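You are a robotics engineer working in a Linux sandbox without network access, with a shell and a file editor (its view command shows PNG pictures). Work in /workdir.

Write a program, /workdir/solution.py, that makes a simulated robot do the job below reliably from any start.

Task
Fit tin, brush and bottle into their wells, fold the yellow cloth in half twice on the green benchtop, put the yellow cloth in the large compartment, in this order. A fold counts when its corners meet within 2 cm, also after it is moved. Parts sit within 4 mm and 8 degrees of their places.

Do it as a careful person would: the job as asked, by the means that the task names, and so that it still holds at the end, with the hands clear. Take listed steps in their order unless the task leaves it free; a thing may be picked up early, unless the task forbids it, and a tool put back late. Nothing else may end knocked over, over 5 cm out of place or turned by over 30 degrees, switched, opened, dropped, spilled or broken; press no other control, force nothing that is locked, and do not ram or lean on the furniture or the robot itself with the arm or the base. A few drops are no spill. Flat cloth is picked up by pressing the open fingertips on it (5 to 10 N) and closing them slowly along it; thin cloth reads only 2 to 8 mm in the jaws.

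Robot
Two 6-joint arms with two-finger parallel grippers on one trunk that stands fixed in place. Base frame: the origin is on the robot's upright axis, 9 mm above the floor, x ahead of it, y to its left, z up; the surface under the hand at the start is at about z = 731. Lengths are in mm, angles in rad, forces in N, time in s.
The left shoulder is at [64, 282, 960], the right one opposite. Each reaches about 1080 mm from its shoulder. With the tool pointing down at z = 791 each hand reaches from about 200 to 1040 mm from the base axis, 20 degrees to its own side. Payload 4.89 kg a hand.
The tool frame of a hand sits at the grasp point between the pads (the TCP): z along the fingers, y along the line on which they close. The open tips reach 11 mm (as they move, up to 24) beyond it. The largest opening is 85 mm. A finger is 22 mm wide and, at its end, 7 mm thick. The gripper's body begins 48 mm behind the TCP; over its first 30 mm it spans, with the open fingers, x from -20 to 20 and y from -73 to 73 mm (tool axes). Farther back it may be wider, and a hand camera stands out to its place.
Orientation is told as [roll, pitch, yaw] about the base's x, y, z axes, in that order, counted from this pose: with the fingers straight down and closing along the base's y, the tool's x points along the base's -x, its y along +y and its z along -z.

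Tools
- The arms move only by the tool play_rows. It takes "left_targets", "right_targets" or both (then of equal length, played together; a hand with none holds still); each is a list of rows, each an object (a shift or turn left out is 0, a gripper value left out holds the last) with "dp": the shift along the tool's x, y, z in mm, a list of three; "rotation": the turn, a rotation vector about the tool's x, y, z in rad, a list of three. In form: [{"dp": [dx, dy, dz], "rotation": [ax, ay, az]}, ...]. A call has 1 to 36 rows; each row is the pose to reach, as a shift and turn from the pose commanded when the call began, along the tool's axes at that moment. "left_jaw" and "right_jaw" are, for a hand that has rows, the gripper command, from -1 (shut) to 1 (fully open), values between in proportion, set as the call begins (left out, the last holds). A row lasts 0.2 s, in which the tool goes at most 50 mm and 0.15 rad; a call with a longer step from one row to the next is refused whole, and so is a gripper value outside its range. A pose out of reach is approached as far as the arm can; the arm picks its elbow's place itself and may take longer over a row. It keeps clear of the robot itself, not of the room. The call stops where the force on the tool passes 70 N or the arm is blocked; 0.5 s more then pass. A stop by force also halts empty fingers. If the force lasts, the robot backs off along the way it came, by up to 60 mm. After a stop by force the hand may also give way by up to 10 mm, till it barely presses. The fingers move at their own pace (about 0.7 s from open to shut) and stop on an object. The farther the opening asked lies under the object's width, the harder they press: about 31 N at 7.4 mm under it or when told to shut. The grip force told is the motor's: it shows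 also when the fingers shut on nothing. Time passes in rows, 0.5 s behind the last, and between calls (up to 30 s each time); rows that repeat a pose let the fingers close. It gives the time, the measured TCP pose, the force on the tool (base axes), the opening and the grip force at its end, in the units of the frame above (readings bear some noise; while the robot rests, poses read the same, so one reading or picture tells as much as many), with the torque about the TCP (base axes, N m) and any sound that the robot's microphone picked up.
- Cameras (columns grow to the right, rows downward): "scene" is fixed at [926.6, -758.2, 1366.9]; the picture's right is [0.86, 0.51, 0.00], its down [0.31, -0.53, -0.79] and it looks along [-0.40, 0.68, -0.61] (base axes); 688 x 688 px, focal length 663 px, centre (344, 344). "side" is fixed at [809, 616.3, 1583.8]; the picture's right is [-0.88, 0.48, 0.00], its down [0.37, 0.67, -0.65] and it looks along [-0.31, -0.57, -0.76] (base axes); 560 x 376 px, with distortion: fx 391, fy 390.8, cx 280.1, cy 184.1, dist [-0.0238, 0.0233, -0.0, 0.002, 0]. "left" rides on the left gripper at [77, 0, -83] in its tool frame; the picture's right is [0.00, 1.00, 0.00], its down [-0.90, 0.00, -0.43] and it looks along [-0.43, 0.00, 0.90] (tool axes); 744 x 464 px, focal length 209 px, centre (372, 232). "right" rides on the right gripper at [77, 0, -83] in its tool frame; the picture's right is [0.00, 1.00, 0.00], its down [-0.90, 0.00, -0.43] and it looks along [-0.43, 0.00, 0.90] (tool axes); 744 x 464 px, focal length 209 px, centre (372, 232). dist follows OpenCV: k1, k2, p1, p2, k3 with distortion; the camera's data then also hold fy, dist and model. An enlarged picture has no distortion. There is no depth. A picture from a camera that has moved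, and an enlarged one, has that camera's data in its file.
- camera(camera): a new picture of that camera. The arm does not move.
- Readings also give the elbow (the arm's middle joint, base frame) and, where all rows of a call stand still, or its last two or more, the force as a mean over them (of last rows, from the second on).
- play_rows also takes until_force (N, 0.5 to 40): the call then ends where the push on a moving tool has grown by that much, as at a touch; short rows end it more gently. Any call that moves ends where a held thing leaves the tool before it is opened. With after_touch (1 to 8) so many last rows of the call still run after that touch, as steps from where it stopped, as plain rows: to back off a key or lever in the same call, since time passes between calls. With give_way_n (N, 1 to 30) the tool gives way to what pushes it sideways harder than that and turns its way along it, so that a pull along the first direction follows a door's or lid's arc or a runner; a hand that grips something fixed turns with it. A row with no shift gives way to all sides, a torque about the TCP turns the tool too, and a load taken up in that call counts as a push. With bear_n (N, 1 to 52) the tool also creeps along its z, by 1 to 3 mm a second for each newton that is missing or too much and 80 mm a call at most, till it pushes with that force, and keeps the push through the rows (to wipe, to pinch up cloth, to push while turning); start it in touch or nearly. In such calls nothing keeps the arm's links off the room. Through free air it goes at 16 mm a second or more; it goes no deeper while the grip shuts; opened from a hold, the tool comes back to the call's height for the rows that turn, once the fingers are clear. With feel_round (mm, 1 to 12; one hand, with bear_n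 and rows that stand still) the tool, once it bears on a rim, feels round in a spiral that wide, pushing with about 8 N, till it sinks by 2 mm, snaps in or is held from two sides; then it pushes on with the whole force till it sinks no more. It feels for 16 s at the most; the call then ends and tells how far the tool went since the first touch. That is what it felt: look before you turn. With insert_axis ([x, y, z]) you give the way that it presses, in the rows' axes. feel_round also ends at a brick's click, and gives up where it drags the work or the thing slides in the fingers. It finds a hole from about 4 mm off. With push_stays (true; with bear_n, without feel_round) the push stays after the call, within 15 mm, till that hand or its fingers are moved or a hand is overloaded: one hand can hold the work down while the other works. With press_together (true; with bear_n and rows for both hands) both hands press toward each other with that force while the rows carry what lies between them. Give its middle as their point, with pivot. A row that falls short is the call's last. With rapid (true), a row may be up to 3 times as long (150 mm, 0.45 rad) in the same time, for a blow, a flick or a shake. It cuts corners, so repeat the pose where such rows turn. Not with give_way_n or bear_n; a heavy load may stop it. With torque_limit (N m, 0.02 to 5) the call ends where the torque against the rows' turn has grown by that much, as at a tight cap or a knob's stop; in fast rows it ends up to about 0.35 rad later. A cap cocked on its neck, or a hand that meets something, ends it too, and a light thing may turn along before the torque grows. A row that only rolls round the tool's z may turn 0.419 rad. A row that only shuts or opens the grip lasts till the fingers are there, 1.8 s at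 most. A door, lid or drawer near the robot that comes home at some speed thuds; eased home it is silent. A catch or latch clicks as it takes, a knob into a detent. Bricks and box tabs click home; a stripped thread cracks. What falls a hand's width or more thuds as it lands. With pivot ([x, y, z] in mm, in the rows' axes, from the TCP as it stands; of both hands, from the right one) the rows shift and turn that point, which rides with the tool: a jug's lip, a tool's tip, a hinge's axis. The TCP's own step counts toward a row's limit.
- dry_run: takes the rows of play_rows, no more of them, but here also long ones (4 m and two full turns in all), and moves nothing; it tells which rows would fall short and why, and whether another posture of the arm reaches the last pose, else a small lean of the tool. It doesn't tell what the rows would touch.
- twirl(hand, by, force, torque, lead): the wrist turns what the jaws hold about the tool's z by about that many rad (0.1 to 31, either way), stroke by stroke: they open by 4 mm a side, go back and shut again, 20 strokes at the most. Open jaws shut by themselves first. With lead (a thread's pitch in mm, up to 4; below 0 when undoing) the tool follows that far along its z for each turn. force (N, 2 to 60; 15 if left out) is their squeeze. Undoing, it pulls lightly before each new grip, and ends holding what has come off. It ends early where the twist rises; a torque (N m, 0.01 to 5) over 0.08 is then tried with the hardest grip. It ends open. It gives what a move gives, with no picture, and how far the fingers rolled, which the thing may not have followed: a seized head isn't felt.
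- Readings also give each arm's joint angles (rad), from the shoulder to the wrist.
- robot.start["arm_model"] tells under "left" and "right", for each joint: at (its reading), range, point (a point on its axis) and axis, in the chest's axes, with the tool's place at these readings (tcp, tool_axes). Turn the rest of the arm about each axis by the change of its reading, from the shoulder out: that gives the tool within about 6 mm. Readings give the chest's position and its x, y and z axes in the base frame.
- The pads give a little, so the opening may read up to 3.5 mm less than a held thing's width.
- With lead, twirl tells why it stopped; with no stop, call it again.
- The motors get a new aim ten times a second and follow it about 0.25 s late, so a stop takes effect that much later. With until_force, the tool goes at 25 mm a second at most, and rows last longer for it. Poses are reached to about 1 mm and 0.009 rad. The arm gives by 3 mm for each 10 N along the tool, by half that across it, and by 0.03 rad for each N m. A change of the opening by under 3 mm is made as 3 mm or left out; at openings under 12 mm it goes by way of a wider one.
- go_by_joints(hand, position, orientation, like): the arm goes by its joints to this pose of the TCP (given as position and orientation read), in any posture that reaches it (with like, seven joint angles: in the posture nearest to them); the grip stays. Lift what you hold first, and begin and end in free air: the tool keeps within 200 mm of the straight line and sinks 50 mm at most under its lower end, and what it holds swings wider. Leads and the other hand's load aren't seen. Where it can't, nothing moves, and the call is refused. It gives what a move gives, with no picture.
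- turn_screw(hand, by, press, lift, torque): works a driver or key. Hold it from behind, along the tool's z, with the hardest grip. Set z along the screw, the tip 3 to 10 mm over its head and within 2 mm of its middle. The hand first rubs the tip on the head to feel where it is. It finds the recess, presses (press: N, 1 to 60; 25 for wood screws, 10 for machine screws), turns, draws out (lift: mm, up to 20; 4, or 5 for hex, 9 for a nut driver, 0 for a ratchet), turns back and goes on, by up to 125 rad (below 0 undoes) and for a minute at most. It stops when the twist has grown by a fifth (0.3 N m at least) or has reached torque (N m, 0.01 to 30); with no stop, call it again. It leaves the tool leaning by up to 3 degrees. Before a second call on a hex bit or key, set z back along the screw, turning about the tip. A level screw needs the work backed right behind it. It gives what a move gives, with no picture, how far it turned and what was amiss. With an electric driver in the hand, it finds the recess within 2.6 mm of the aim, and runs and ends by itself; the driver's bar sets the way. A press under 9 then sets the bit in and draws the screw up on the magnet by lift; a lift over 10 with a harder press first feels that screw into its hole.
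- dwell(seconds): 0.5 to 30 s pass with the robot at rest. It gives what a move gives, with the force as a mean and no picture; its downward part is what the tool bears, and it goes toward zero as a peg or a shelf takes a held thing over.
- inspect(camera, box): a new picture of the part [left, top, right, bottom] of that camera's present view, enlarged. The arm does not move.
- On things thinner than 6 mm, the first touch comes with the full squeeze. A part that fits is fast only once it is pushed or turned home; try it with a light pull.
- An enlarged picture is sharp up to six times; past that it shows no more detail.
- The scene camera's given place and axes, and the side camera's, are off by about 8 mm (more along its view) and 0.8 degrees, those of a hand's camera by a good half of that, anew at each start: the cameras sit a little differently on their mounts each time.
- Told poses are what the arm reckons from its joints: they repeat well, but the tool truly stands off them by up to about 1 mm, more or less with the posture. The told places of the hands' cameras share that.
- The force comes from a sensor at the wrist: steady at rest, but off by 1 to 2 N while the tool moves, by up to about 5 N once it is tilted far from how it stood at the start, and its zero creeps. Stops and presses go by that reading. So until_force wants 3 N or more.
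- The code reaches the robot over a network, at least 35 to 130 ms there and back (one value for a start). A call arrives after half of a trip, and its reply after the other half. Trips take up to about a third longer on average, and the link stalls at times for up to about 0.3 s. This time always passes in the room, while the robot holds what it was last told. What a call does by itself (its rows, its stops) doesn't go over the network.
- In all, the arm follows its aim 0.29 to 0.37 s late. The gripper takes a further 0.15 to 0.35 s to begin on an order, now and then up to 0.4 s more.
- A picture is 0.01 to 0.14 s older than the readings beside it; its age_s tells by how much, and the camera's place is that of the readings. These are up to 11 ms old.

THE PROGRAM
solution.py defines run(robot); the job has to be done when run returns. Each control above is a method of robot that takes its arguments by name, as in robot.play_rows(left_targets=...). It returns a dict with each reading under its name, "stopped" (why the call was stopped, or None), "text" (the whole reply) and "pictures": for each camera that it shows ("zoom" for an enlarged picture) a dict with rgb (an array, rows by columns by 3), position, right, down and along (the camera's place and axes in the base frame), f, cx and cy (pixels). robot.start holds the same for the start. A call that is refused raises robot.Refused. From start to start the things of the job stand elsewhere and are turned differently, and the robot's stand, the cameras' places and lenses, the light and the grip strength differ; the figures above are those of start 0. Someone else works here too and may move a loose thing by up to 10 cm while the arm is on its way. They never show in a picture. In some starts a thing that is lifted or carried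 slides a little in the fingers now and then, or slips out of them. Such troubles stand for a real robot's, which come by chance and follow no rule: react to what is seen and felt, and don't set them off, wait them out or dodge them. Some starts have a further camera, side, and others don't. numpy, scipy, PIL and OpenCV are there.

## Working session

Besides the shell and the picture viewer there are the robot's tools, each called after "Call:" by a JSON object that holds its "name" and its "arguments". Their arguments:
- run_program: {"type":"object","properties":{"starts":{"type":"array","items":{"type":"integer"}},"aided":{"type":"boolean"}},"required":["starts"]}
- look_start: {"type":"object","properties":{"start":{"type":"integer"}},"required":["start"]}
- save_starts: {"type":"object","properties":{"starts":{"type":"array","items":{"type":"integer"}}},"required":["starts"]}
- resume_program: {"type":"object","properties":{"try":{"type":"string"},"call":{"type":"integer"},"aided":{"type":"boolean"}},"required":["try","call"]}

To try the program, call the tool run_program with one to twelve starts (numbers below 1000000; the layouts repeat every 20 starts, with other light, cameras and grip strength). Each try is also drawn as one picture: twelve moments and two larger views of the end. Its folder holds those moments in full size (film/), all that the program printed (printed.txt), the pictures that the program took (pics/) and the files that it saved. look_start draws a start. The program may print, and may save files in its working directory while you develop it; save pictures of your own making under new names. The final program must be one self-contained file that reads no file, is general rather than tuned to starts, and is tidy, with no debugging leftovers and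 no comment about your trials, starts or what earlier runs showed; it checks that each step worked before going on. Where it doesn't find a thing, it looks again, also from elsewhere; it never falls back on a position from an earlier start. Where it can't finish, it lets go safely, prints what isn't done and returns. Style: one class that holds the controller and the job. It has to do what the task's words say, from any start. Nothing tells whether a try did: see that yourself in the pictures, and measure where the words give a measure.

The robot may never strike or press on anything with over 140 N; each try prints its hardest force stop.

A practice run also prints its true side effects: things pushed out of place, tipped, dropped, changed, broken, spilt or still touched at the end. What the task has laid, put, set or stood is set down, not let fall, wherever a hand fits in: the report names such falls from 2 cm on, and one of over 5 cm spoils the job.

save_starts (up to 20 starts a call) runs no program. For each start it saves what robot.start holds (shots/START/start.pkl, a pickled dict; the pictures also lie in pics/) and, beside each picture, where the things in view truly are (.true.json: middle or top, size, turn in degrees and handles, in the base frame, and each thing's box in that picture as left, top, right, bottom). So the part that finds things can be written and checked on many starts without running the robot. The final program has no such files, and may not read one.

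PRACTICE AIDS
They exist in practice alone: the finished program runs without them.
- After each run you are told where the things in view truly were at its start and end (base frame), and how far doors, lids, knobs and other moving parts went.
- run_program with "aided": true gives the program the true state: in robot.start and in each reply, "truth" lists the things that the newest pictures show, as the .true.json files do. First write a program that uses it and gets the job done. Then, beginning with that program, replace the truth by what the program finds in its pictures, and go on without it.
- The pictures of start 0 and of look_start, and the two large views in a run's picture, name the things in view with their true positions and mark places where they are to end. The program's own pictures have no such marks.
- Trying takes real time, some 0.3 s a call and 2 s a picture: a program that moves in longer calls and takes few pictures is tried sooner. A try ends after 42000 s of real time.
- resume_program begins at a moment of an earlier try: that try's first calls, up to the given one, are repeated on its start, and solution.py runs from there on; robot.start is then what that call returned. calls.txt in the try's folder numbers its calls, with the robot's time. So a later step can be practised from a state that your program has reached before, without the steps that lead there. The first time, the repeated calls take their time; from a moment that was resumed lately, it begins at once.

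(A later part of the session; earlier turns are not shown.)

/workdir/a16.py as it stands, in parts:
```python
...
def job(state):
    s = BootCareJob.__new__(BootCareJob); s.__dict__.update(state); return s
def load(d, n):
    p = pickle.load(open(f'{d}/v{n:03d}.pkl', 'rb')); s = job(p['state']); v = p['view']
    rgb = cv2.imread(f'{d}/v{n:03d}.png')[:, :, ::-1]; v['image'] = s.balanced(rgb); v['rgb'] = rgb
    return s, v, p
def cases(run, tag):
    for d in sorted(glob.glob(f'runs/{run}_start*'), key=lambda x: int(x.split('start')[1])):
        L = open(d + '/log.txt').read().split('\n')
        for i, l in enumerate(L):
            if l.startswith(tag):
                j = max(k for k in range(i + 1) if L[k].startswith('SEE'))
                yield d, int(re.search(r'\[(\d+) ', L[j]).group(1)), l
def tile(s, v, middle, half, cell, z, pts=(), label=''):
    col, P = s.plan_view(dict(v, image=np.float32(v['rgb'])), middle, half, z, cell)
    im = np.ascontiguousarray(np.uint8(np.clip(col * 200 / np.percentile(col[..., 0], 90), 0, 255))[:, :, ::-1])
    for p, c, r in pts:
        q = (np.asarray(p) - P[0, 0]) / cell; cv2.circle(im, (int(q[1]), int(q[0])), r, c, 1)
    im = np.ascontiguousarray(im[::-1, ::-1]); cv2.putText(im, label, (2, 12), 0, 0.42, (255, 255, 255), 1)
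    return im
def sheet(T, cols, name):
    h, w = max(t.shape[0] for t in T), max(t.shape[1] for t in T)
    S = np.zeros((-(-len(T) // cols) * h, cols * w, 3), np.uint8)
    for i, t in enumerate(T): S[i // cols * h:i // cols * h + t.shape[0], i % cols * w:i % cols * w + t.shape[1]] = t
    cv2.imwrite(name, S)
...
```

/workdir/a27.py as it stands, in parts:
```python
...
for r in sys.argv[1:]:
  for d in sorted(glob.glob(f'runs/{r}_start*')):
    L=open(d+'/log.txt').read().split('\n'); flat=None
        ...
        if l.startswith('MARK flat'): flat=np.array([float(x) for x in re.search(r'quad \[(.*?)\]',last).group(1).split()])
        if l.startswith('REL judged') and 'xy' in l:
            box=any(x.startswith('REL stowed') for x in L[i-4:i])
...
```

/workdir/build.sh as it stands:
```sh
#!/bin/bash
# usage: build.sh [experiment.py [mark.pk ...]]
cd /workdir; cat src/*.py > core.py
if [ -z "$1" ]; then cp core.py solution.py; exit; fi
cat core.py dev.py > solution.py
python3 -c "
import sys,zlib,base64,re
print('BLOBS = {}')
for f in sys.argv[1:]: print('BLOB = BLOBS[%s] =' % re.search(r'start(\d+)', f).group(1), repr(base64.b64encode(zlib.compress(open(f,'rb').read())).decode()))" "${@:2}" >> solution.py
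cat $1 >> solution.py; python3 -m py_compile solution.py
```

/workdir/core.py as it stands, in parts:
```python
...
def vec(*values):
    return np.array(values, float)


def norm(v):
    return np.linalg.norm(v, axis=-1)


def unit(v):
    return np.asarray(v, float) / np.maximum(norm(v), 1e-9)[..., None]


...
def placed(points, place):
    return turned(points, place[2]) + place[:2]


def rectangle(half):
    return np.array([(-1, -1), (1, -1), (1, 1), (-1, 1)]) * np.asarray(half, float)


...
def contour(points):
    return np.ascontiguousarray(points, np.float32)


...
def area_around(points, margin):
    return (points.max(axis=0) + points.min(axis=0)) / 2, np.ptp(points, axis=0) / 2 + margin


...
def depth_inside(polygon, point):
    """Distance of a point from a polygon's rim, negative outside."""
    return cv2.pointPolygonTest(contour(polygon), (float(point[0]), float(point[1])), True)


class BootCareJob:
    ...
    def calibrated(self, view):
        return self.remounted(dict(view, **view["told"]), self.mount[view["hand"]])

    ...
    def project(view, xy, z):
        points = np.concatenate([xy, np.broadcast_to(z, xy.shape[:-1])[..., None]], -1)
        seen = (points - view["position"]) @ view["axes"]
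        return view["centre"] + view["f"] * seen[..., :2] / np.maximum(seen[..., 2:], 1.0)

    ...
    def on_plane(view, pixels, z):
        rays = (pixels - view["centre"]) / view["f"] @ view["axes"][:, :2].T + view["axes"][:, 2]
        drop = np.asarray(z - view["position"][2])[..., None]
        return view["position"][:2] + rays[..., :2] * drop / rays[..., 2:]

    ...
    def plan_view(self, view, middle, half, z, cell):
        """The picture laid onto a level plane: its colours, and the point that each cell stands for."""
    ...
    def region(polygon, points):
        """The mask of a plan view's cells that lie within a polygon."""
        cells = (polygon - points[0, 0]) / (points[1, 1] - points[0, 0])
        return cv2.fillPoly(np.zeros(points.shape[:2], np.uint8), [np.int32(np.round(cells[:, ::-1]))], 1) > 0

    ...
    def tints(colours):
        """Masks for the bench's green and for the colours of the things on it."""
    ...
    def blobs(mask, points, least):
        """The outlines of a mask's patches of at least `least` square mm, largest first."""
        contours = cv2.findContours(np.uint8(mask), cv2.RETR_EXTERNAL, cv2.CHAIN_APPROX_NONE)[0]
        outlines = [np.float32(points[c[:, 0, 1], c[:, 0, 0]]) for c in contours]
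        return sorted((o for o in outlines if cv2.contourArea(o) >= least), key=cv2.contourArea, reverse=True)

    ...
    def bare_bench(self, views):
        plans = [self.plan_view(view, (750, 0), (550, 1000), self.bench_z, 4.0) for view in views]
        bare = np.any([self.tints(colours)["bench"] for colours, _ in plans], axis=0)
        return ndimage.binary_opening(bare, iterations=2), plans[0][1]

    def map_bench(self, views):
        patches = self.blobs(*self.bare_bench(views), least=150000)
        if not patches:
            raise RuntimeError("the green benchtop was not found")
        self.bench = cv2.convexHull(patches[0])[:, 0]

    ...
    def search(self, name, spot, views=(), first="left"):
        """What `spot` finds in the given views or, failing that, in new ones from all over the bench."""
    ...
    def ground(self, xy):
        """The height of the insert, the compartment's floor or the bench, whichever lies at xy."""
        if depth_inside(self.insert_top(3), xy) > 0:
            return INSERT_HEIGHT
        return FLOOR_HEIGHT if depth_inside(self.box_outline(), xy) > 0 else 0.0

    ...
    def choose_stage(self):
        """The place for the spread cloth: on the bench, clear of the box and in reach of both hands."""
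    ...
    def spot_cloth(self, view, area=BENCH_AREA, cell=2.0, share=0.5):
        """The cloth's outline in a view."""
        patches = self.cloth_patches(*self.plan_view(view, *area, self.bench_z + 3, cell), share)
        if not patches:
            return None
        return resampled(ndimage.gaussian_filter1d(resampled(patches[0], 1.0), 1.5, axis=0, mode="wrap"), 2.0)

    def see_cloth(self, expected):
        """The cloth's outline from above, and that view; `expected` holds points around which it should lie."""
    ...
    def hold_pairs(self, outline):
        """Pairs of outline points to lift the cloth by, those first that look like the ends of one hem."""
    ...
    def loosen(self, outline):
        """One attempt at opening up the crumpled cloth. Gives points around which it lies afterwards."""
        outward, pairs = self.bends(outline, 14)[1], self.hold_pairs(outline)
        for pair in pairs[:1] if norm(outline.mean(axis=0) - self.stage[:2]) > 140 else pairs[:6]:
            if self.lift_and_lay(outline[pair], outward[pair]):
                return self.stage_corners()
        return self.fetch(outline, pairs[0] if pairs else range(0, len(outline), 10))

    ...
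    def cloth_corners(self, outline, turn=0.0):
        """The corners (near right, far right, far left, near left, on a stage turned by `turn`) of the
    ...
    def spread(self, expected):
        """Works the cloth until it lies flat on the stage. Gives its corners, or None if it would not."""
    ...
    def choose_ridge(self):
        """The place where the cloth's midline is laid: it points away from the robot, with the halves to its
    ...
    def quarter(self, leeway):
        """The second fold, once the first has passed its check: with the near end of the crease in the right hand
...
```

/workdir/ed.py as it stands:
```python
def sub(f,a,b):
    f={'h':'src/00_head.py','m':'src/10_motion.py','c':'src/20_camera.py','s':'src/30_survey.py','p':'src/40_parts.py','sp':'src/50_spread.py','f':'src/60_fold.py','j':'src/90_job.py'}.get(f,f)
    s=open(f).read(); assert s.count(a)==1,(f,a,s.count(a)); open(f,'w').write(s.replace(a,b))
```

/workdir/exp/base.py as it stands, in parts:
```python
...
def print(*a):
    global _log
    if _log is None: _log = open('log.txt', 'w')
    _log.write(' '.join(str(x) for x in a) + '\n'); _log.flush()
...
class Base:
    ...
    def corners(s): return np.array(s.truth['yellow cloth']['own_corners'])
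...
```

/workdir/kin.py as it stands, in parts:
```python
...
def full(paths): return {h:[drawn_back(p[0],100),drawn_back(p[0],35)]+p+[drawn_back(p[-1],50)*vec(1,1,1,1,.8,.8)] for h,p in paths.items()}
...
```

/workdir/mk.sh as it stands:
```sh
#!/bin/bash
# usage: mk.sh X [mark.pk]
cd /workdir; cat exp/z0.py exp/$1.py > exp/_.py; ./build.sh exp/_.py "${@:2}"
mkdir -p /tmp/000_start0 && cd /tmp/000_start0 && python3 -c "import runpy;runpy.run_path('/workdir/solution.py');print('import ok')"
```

View /workdir/view/m.jpg

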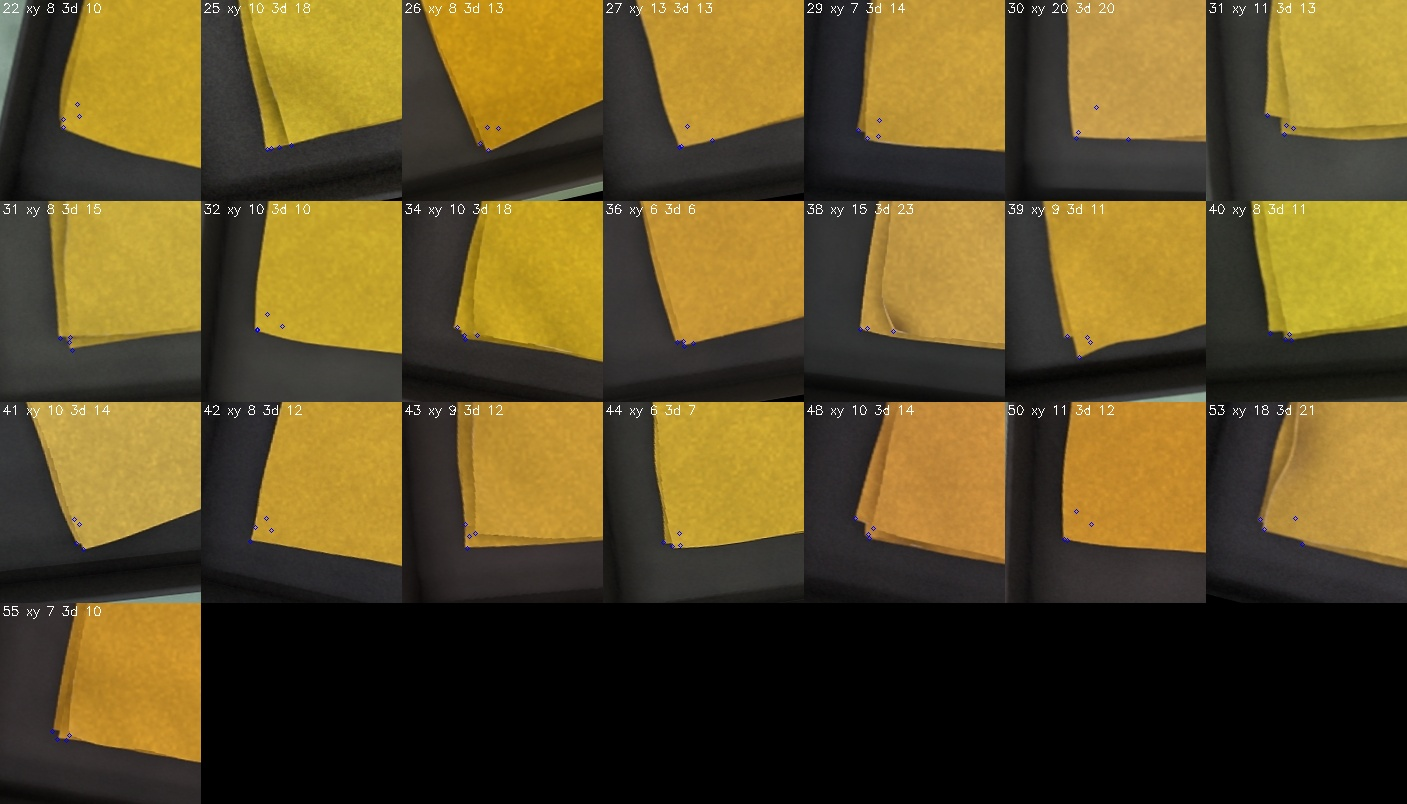

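```bash
cd /workdir && cat > a28.py <<'EOF'
from a16 import *
T=[];rows=[]
for r in sys.argv[1:]:
  for d in sorted(glob.glob(f'runs/{r}_start*')):
    L=open(d+'/log.txt').read().split('\n')
    ns=sorted(int(f[-7:-4]) for f in glob.glob(d+'/v???.pkl'))
    for i,l in enumerate(L):
        if l.startswith('SEE'): n0=int(re.search(r'\[(\d+) ',l).group(1))
        if l.startswith('ABOVE'):
            w=l.split(); hand=w[1]; n=int(w[2]); z=float(w[6])
            o=pickle.load(open(f'{d}/o{n0:03d}.pk','rb'))
            heights=np.arange(0,30,.5); sl=[]; tl=[]
            for k in (ns[ns.index(n)-1],n):
                s,v,p=load(d,k); c,_=s.cloth_corners(o['outline']); j=2 if hand=='left' else 1; corner=c[j]; outward=unit(corner-c.mean(0))
                out=s.spot_cloth(v,(corner,150),1.0,share=0.2); t=out[np.argmax(out@outward)]
                sl.append(s.on_plane(v,s.project(v,t,s.bench_z+3),s.bench_z+heights))
                own=s.on_plane(v,s.project(v,o['own'][:,:2],o['own'][:,2]),s.bench_z+3)
                tl.append(tile(s,v,corner-10*outward,35,0.45,s.bench_z+3,[(x,(255,0,0),2) for x in own]+[(t,(0,0,255),3),(corner,(0,255,0),1)],f'{d[14:]} {hand} z{z}'))
            h=heights[norm(sl[0]-sl[1]).argmin()]; b=-depth_inside(out,corner)
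            rows.append((z,h,round(b,1),round(float((corner-t)@outward),1),d[14:]))
            if 6<=z<=14: T+=tl
for x in sorted(rows): print(*x,end=' | ')
sheet(T,8,'view/m.jpg')
EOF
python3 a28.py 109
```

```text
0.0 0.5 0.7 -0.6 40 | 0.0 0.5 4.3 4.2 40 | 0.0 1.5 4.6 4.5 40 | -0.0 2.5 4.3 3.8 58 | 1.0 1.0 5.3 4.3 44 | 1.0 1.5 3.2 3.2 48 | 1.0 1.5 3.9 3.8 49 | 1.0 2.0 -0.1 -0.3 41 | 1.0 2.0 1.4 1.2 44 | 1.0 2.0 4.7 4.0 48 | 1.0 2.0 7.0 6.2 49 | 1.0 2.5 0.5 0.4 41 | 1.0 2.5 4.6 4.2 41 | 1.0 3.0 5.2 5.0 41 | 2.0 1.5 -0.7 -0.9 43 | 2.0 2.0 2.6 2.6 42 | 2.0 2.0 3.8 3.5 50 | 2.0 3.5 4.2 4.1 43 | 2.0 5.5 4.1 3.6 55 | 2.0 8.5 5.2 4.8 55 | 4.0 3.0 2.5 1.5 55 | 6.0 5.5 3.8 3.8 55 | 7.0 6.0 3.9 3.0 53 | 7.0 7.5 6.5 6.2 50 | 8.0 7.5 5.2 5.0 53 | 10.0 9.0 7.7 7.4 58 | 10.0 9.5 8.5 8.3 58 | 11.0 4.0 6.7 6.2 42 | 12.0 8.5 8.9 8.9 40 | 12.0 11.5 8.1 8.1 58 | 12.0 12.0 4.7 4.4 48 | 14.0 11.5 5.8 5.8 43 | 24.0 13.5 15.3 13.7 58 | 24.0 26.5 16.9 15.2 58 | 24.0 26.5 16.9 15.3 58 | 
```

View /workdir/view/m.jpg

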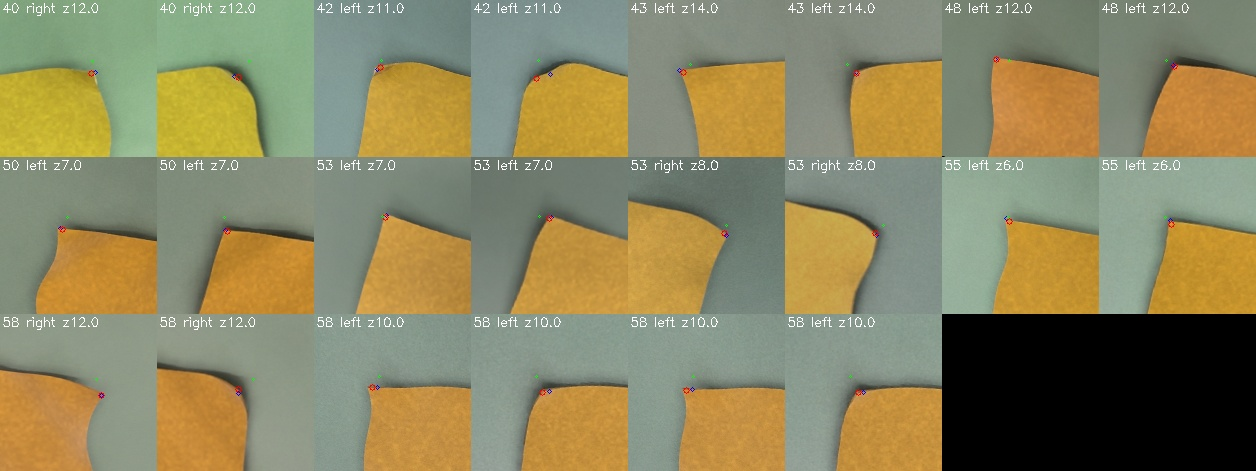

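```bash
cd /workdir && grep -B4 "JUDGE 9.0" runs/109_start41/log.txt | cut -c1-200; for d in runs/10{4,9}_start*; do grep -B2 JUDGE $d/log.txt | grep -E "open 0.(5|4)" -A2 | tr '\n' ' ' | sed -E 's/SEE[^q]*quad//g; s/base \[[^]]*\]//g; s/REL judged//g; s/-- /\n/g'; echo; done
```

```text
W [2.8, 2.4]
REL fold1 (0 0 1) (7 2 3) (8 1 2) (0 0 1) base [-37. 269.]
SEE [252 617s] (-30 272 3) (-37 269 1) (-348 284 1) (-340 285 2) open 0.5 quad [323. 159. 322. 154.] stray 35 [17.  3.  5.  1.]
REL judged (0 0 1) (7 2 3) (8 1 2) (0 0 1) base [-37. 269.]
JUDGE 9.0
 [320. 158. 322. 157.] stray 17 [17.  3.  3.  5.]  (0 0 0) (12 18 8) (10 3 20) (0 0 4)  JUDGE -7.0 
 [320. 158. 316. 156.] stray 16 [16.  2.  1.  1.]  (0 0 0) (-4 -4 16) (-1 4 17) (0 0 8)  JUDGE -8.7 
 [319. 158. 320. 155.] stray 17 [17.  2.  2.  2.]  (0 0 1) (1 -2 15) (4 -1 3) (0 0 1)  JUDGE -8.6 
 [319. 157. 321. 156.] stray 16 [15.  3.  4. -0.]  (0 0 9) (6 -10 18) (8 -6 20) (0 0 5)  JUDGE -6.5 
 [321. 158. 321. 157.] stray 17 [17.  5.  3.  5.]  (0 0 1) (14 14 12) (5 3 3) (0 0 1)  JUDGE -7.3 
 [319. 160. 323. 155.] stray 17 [16.  1.  5.  3.]  (0 0 0) (3 3 4) (16 -5 22) (0 0 0)  JUDGE -3.7 
 [318. 159. 313. 155.] stray 15 [14.  3.  1.  2.]  (0 0 2) (-2 2 11) (1 2 6) (0 0 6)  JUDGE -5.9 
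 [321. 158. 316. 156.] stray 18 [17.  4.  3.  6.]  (0 0 0) (0 1 7) (4 2 3) (0 0 0)  JUDGE -6.2 
 [320. 161. 323. 156.] stray 18 [17.  3.  4.  4.]  (0 0 1) (4 -1 18) (9 1 17) (0 0 6)  JUDGE -6.1 
 [318. 158. 318. 157.] stray 16 [15.  3.  3.  4.]  (0 0 0) (1 -4 18) (4 -2 18) (0 0 0)  JUDGE -7.8 
 [320. 158. 322. 157.] stray 19 [16.  3.  4.  4.]  (0 0 0) (5 0 7) (7 -5 18) (0 0 2)  JUDGE -7.3 
 [323. 159. 315. 157.] stray 17 [16.  1.  2.  1.]  (0 0 0) (-4 -2 14) (-19 14 12) (0 0 0)  JUDGE -6.3 
 [319. 157. 320. 157.] stray 17 [16.  3.  1.  3.]  (0 0 10) (1 3 17) (11 -4 16) (0 0 2)  JUDGE -9.1 
 [321. 157. 316. 157.] stray 16 [16.  0.  5.  4.]  (0 0 10) (-1 -4 17) (4 1 12) (0 0 6)  JUDGE -7.4 
 [323. 159. 322. 154.] stray 35 [17.  3.  5.  1.]  (0 0 1) (7 2 3) (8 1 2) (0 0 1)  JUDGE 9.0 
 [327. 160. 315. 157.] stray 18 [17.  2.  4.  4.]  (0 0 1) (4 1 3) (4 2 2) (0 0 1)  JUDGE -2.3 
 [322. 157. 324. 156.] stray 17 [17.  6.  2.  2.]  (0 0 1) (11 17 13) (14 -3 17) (0 0 1)  JUDGE -4.6 
 [320. 158. 319. 157.] stray 16 [15.  4.  2.  3.]  (0 0 2) (-2 -4 2) (8 -7 20) (0 0 10)  JUDGE -8.7 
 [320. 159. 322. 158.] stray 16 [16.  2.  5.  5.]  (0 0 1) (1 4 4) (11 -3 20) (0 0 5)  JUDGE -6.4 
 [319. 160. 316. 156.] stray 15 [15.  4.  3.  0.]  (0 0 4) (1 -1 13) (2 2 12) (0 0 11)  JUDGE -8.2 
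 [320. 158. 313. 156.] stray 17 [15.  1.  4.  1.]  (0 0 1) (-11 -11 25) (-2 0 6) (0 0 5)  JUDGE -3.6 
 [319. 159. 321. 154.] stray 17 [17.  2.  8.  2.]  (0 0 0) (6 1 0) (12 -1 22) (0 0 0)  JUDGE -3.9 
 [320. 158. 318. 158.] stray 18 [17.  3.  3.  4.]  (0 0 1) (6 1 8) (2 6 4) (0 0 1)  JUDGE -7.6 
 [319. 159. 321. 154.] stray 16 [14.  2.  2.  6.]  (0 0 2) (6 2 12) (7 5 16) (0 0 12)  JUDGE -3.6 
```

```bash
cd /workdir && for w in 1.5 3; do sed "s/t=out\[np.argmax(out@outward)\]/t=out[out@outward>(out@outward).max()-$w].mean(0)/" a28.py > /tmp/a28b.py; PYTHONPATH=. python3 /tmp/a28b.py 109 | sed -E 's/ [-0-9.]+ [0-9]+ \|/ |/g'; echo; done; cat > a29.py <<'EOF'
from a16 import *
T=[]
for a in sys.argv[1:]:
    d,n=a.split(':'); d='runs/'+d; n=int(n)
    s,v,p=load(d,n); o=pickle.load(open(f'{d}/o{n:03d}.pk','rb')); out=o['outline']
    T.append(tile(s,v,*area_around(out,30),0.7,s.bench_z+3,[(x,(0,0,255),0) for x in out]))
sheet(T,4,'view/m.jpg')
EOF
python3 a29.py 109_start41:252
```

```text
Traceback (most recent call last):
  File "/tmp/a28b.py", line 1, in <module>
    from a16 import *
  File "/workdir/a16.py", line 2, in <module>
    import sys, glob, re, pickle, numpy as np, cv2
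ModuleNotFoundError: No module named 'cv2'
Traceback (most recent call last):
  File "/tmp/a28b.py", line 1, in <module>
    from a16 import *
  File "/workdir/a16.py", line 2, in <module>
    import sys, glob, re, pickle, numpy as np, cv2
ModuleNotFoundError: No module named 'cv2'
```

View /workdir/view/m.jpg

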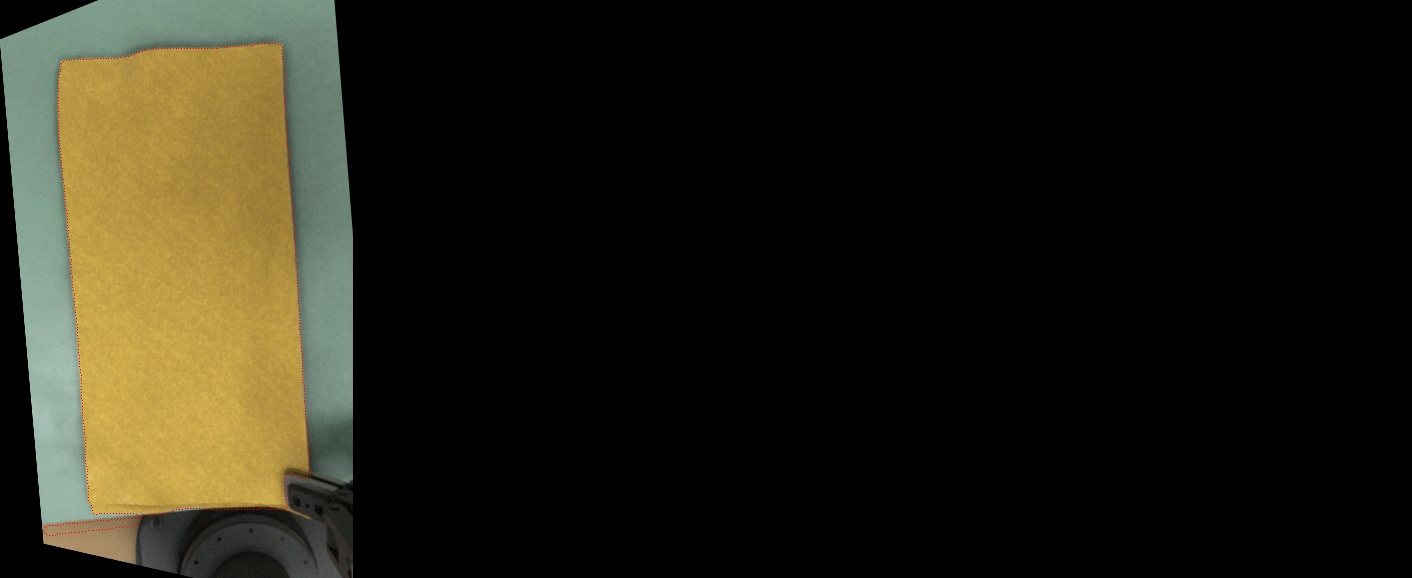

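```bash
cd /workdir && for w in 1.5 3; do sed "s/t=out\[np.argmax(out@outward)\]/t=out[out@outward>(out@outward).max()-$w].mean(0)/" a28.py > a28b.py; python3 a28b.py 109 | sed -E 's/ [-0-9.]+ [0-9]+ \|/ |/g'; echo; done; cat > a30.py <<'EOF'
from a16 import *
for r in ('102','104','109'):
  for d in sorted(glob.glob(f'runs/{r}_start*')):
    L=open(d+'/log.txt').read().split('\n'); k=[i for i,l in enumerate(L) if l.startswith('REL fold1')]
    if not k: continue
    l=[x for x in L[k[0]:] if x.startswith('SEE')]
    if not l: continue
    n=int(re.search(r'\[(\d+) ',l[0]).group(1)); s,v,p=load(d,n); o=pickle.load(open(f'{d}/o{n:03d}.pk','rb')); out=o['outline']
    col,P=s.plan_view(v,*area_around(out,25),s.bench_z+3,1.0); t=s.tints(col); inb=s.region(s.bench,P); lv=np.sort(t['yellowness'][inb&t['warm']&~t['dark']])[::-1][5000]
    fl=~inb&t['warm']&~t['red']&~ndimage.binary_dilation(s.region(out,P),iterations=6)
    b=[x for k,x in p['truth'].items() if 'benchtop' in k][0]; tb=placed(rectangle((345,610)),vec(*b['top'][:2],np.radians(b['yaw']+90)))
    q=out[out[:,0].argmin()]
    print(d[5:],'floor %.2f'%(np.percentile(t['yellowness'][fl],90)/lv) if fl.sum()>150 else '-','cloth lo %.2f'%(np.percentile(t['yellowness'][ndimage.binary_erosion(s.region(out,P),iterations=3)],2)/lv),'room %.0f true %.0f'%(depth_inside(s.bench,q),depth_inside(tb,q)),'x %.0f'%s.ridge[0])
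EOF
python3 a30.py | paste - -
```

```text
0.0 0.5 0.7 | 0.0 0.5 4.3 | 0.0 1.5 4.6 | -0.0 4.0 4.3 | 1.0 0.5 3.2 | 1.0 1.5 -0.1 | 1.0 1.5 1.4 | 1.0 1.5 3.9 | 1.0 1.5 5.3 | 1.0 2.0 0.5 | 1.0 2.0 4.7 | 1.0 3.0 7.0 | 1.0 3.5 5.2 | 1.0 4.0 4.6 | 2.0 1.5 -0.7 | 2.0 1.5 2.6 | 2.0 2.0 3.8 | 2.0 3.0 4.2 | 2.0 4.5 4.1 | 2.0 6.5 5.2 | 4.0 3.0 2.5 | 6.0 5.5 3.8 | 7.0 5.5 3.9 | 7.0 7.0 6.5 | 8.0 7.0 5.2 | 10.0 9.0 7.7 | 10.0 9.0 8.5 | 11.0 6.0 6.7 | 12.0 9.5 8.9 | 12.0 10.5 8.1 | 12.0 12.5 4.7 | 14.0 11.0 5.8 | 24.0 13.0 15.3 | 24.0 25.0 16.9 | 24.0 26.5 16.9 | 
0.0 1.0 0.7 | 0.0 1.0 4.3 | 0.0 2.0 4.6 | -0.0 4.5 4.3 | 1.0 1.0 3.9 | 1.0 1.5 -0.1 | 1.0 1.5 1.4 | 1.0 1.5 3.2 | 1.0 2.0 0.5 | 1.0 2.0 4.7 | 1.0 2.0 5.3 | 1.0 2.5 4.6 | 1.0 3.5 5.2 | 1.0 4.0 7.0 | 2.0 1.5 -0.7 | 2.0 1.5 2.6 | 2.0 3.0 3.8 | 2.0 3.0 4.2 | 2.0 4.5 4.1 | 2.0 6.5 5.2 | 4.0 3.0 2.5 | 6.0 6.0 3.8 | 7.0 4.5 3.9 | 7.0 7.0 6.5 | 8.0 7.5 5.2 | 10.0 8.5 7.7 | 10.0 8.5 8.5 | 11.0 6.5 6.7 | 12.0 8.0 8.9 | 12.0 10.5 8.1 | 12.0 12.0 4.7 | 14.0 10.5 5.8 | 24.0 13.5 15.3 | 24.0 23.5 16.9 | 24.0 24.5 16.9 | 
102_start0 floor 0.20 cloth lo 0.94 room 9 true 9 x 635	102_start1 floor 0.04 cloth lo 0.89 room 11 true 11 x 645
102_start10 - cloth lo 0.93 room 50 true 50 x 625	102_start12 - cloth lo 0.92 room 70 true 70 x 625
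102_start13 floor 0.06 cloth lo 0.94 room 10 true 10 x 735	102_start15 floor 0.04 cloth lo 0.89 room 19 true 19 x 625
102_start17 - cloth lo 0.92 room 94 true 94 x 625	102_start3 - cloth lo 0.89 room 135 true 135 x 625
102_start4 floor 0.06 cloth lo 0.92 room 12 true 12 x 640	102_start5 - cloth lo 0.95 room 42 true 42 x 625
102_start6 - cloth lo 0.93 room 27 true 27 x 670	102_start8 floor 0.10 cloth lo 0.94 room 10 true 10 x 640
104_start22 floor 0.20 cloth lo 0.91 room 9 true -4 x 675	104_start25 - cloth lo 0.93 room 57 true 48 x 625
104_start26 floor -0.01 cloth lo 0.92 room 30 true 19 x 660	104_start27 - cloth lo 0.76 room 146 true 158 x 625
104_start29 - cloth lo 0.92 room 52 true 41 x 625	104_start30 - cloth lo 0.94 room 60 true 50 x 625
104_start31 floor 0.10 cloth lo 0.92 room 14 true 6 x 625	104_start32 - cloth lo 0.90 room 73 true 65 x 625
104_start34 floor 0.09 cloth lo 0.92 room 11 true 1 x 640	104_start36 - cloth lo 0.90 room 69 true 60 x 625
104_start38 - cloth lo 0.91 room 64 true 53 x 625	104_start39 - cloth lo 0.90 room 116 true 105 x 625
109_start40 floor 0.14 cloth lo 0.92 room 11 true 3 x 625	109_start41 floor 0.28 cloth lo 0.90 room -0 true -13 x 630
109_start42 floor 0.14 cloth lo 0.93 room 6 true -5 x 675	109_start43 - cloth lo 0.94 room 146 true 133 x 625
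109_start44 floor 0.10 cloth lo 0.87 room 13 true 1 x 630	109_start48 floor 0.09 cloth lo 0.93 room 9 true 1 x 635
109_start49 - cloth lo 0.86 room 49 true 43 x 625	109_start50 - cloth lo 0.92 room 64 true 52 x 625
109_start53 floor 0.15 cloth lo 0.93 room 10 true 3 x 725	109_start55 floor 0.15 cloth lo 0.93 room 24 true 19 x 625
```

```bash
cd /workdir && python3 - <<'EOF'
from ed import sub
sub('h','{"left": (-4.0, 1.0), "right": (4.0, 1.0)}','{"left": (-6.0, 0.0), "right": (2.0, 0.0)}')
sub('h','MOST_CURL = 8.0  # a far corner that stands higher may be tucked under by the first fold','MOST_CURL = 12.0  # a far corner that curls more may be tucked under by the first fold')
sub('h','MOST_SHORTFALL = 13.5 ','MOST_SHORTFALL = 12.3 ')
sub('h','sides=(156, 156, 156, 156), tolerance=23','sides=(156, 156, 150, 156), tolerance=22')
sub('s','''        patches = self.blobs(*self.bare_bench(views), least=150000)
''','''        bare, points = self.bare_bench(views)
        patches = self.blobs(ndimage.binary_erosion(bare, iterations=2), points, least=130000)
''')
sub('sp','''    def hold_pairs(self, outline):
        """Pairs of outline points to lift the cloth by, those first that look like the ends of one hem."""''','''    def hold_pairs(self, outline, stalled):
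        """Pairs of outline points to lift the cloth by, those first that look like the ends of one hem.
        If the last pair has left the work `stalled`, it comes late."""''')
sub('sp','hem - 0.7 * repeated, first','hem - repeated * (3 if stalled else 0.7), first')
sub('sp','def loosen(self, outline):','def loosen(self, outline, stalled):')
sub('sp','self.hold_pairs(outline)\n','self.hold_pairs(outline, stalled)\n')
sub('sp','''        """How high the spread cloth stands up at a far corner, seen from two places, or how far it falls short of it."""''','''        """How high the spread cloth stands up at a far corner, seen from two places, plus how far it falls short of it."""''')
sub('sp','''            tip = self.project(view, outline[np.argmax(outline @ outward)], self.bench_z + 3)
            sight_lines.append(self.on_plane(view, tip, self.bench_z + heights))
        return max(heights[norm(sight_lines[0] - sight_lines[1]).argmin()], -depth_inside(outline, corner))
''','''            tip = outline[outline @ outward > (outline @ outward).max() - 1.5].mean(axis=0)
            sight_lines.append(self.on_plane(view, self.project(view, tip, self.bench_z + 3), self.bench_z + heights))
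        return heights[norm(sight_lines[0] - sight_lines[1]).argmin()] - depth_inside(outline, corner)
''')
sub('sp','''    def spread(self, expected):
        """Works the cloth until it lies flat on the stage. Gives its corners, or None if it would not."""
        ironed, leeway, relaid = np.full(4, np.inf), 0.0, 0
        for _ in range(16):
            outline = self.see_cloth(expected)[0]
''','''    def spread(self, expected, leeway):
        """Works the cloth until it lies flat on the stage. Gives its corners, or None if it would not.
        As each pinch leaves a crease, the leeway for curled corners grows with each new start."""
        ironed, relaid, area = np.full(4, np.inf), 0, 0.0
        for _ in range(36):
            outline = self.see_cloth(expected)[0]
            area, last_area = cv2.contourArea(contour(outline)), area
''')
sub('sp','expected = self.loosen(outline)','expected = self.loosen(outline, stalled=abs(area - last_area) < 3500)')
sub('sp','''            middle, corners = outline.mean(axis=0), self.cloth_corners(outline)[0]
''','''            middle = outline.mean(axis=0)
            open_corner = self.cloth_corners(outline)[0][3 if self.ground(middle) > 0 else 2]
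''')
sub('sp','norm(xy - corners[3]))','norm(xy - open_corner))')
sub('f','corners = self.spread(expected)','corners = self.spread(expected, 4 * leeway)')
sub('f','self.quarter(leeway)','self.quarter(leeway + BENCH_LEEWAY)')
sub('f','''        if flaw > leeway:
            return None
        self.pat''','''        if flaw > leeway + BENCH_LEEWAY:
            return None
        self.pat''')
sub('h','''are to meet
''','''are to meet
BENCH_LEEWAY = 2.5  # the checks on the bench are milder by this than the last one, in the box
''')
sub('j','leeway = np.clip(attempt - 3, 0, 3)','leeway = min(attempt / 2, 4)')
EOF
./build.sh; cat > a31.py <<'EOF'
from a16 import *
for r in ('104','109'):
  for d in sorted(glob.glob(f'runs/{r}_start*')):
    try: st=pickle.load(open(d+'/mark_survey.pk','rb'))['state']
    except: continue
    s=job(st); V=[]
    for n in (2,3): _,v,p=load(d,n); V.append(s.calibrated(v))
    b=[x for k,x in p['truth'].items() if 'benchtop' in k][0]; T=vec(*b['top'][:2],np.radians(b['yaw']+90)); q=placed([(-345,0),(-345,250),(345,0),(0,610),(0,-610)],T)
    old=[round(depth_inside(s.bench,x)) for x in q]; s.map_bench(V); s.choose_stage(); s.choose_ridge()
    print(d[14:],old,[round(depth_inside(s.bench,x)) for x in q],s.stage[:2].round(),s.ridge[:2])
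EOF
python3 a31.py
```

```text
Traceback (most recent call last):
  File "/workdir/a31.py", line 9, in <module>
    old=[round(depth_inside(s.bench,x)) for x in q]; s.map_bench(V); s.choose_stage(); s.choose_ridge()
                                                                     ~~~~~~~~~~~~~~^^
  File "/workdir/core.py", line 967, in choose_stage
    self.stage = max(places, key=merit)
                 ~~~^^^^^^^^^^^^^^^^^^^
  File "/workdir/core.py", line 961, in merit
    reach = min(self.spare_reach(hand, self.tip_pose(placed((ahead, SIDE[hand] * 130), stage), 0, 0, lean))
  File "/workdir/core.py", line 961, in <genexpr>
    reach = min(self.spare_reach(hand, self.tip_pose(placed((ahead, SIDE[hand] * 130), stage), 0, 0, lean))
                ~~~~~~~~~~~~~~~~^^^^^^^^^^^^^^^^^^^^^^^^^^^^^^^^^^^^^^^^^^^^^^^^^^^^^^^^^^^^^^^^^^^^^^^^^^^
  File "/workdir/core.py", line 216, in spare_reach
    angle = self.arm_bearing(hand, wrist)
  File "/workdir/core.py", line 209, in arm_bearing
    away = xy[:2] - self.arm_base(hand)
                    ~~~~~~~~~~~~~^^^^^^
  File "/workdir/core.py", line 205, in arm_base
    return vec(*self.robot.start["arm_model"][hand]["point"][0][:2])
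                ^^^^^^^^^^
AttributeError: 'BootCareJob' object has no attribute 'robot'
```

```bash
cd /workdir && sed -i "s/try: st=pickle.load(open(d+'\/mark_survey.pk','rb'))\['state'\]/try: mk=pickle.load(open(d+'\/mark_survey.pk','rb')); st=dict(mk['state'],robot=type('R',(),dict(start=mk['start'])))/" a31.py && python3 a31.py | paste - -
```

```text
22 [10, 12, 12, 12, 5] [2, 4, 5, 4, -2] [659.  16.] [680.  50.]	25 [10, 10, 12, 8, 11] [2, 2, 4, 0, 3] [651. 159.] [625.  70.]
26 [11, 12, 5, 8, 7] [4, 4, -3, 0, -1] [663. 197.] [670.  90.]	27 [10, -22, 8, 7, 9] [2, -30, 0, -1, 2] [655.  87.] [625.  70.]
29 [10, 11, 9, 8, 10] [2, 4, 1, 0, 2] [641. -24.] [625.  70.]	30 [9, 10, 11, 9, 9] [1, 2, 3, 1, 1] [650. -20.] [625.  70.]
31 [9, 7, 12, 8, 9] [1, -1, 4, 0, 1] [666.  75.] [625.  70.]	32 [10, 9, 10, 10, 8] [2, 1, 2, 2, 0] [631. -29.] [625.  70.]
34 [12, 10, 9, 8, 10] [4, 2, 2, 0, 2] [624. -33.] [650.  70.]	36 [10, 8, 11, 8, 15] [2, 1, 3, 1, 7] [661. 110.] [625.  70.]
38 [11, 11, 10, 8, 9] [3, 3, 2, 0, 1] [643. -18.] [625.  70.]	39 [10, 10, 11, 10, 10] [2, 2, 3, 2, 2] [656.  77.] [625.  70.]
40 [8, 7, 9, 8, 10] [0, -1, 1, 0, 2] [660.  23.] [635.  70.]	41 [12, 13, 14, 10, 9] [4, 5, 6, 2, 1] [665.  -8.] [640.  70.]
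42 [11, 11, 11, 11, 6] [3, 3, 3, 3, -1] [660.  13.] [685.  70.]	43 [11, 12, 10, 7, 10] [3, 4, 2, -1, 2] [671.  20.] [625.  70.]
44 [11, 13, 10, 9, 8] [3, 5, 2, 1, 1] [662. 103.] [635.  70.]	48 [8, 8, 9, 7, 10] [1, 0, 1, -1, 2] [627. -33.] [640.  70.]
49 [9, 7, 7, 6, 9] [1, -1, -1, -2, 1] [631. -21.] [625.  70.]	50 [11, 12, 9, 9, 11] [3, 4, 1, 1, 3] [640. -20.] [625.  70.]
53 [9, 7, 10, 9, 10] [1, -1, 3, 1, 2] [723.  85.] [735.  40.]	55 [8, 6, 11, 9, 9] [0, -2, 3, 1, 1] [635. -25.] [625.  70.]
58 [9, 10, 12, 10, 8] [2, 2, 4, 2, 0] [633. -16.] [625.  70.]	
```

```bash
cd /workdir && ./mk.sh z3 && python3 names.py core.py
```

```text
import ok
undefined attrs []
unused methods ['__init__', 'run']
undefined names ['trouble']
unused top ['run']
```

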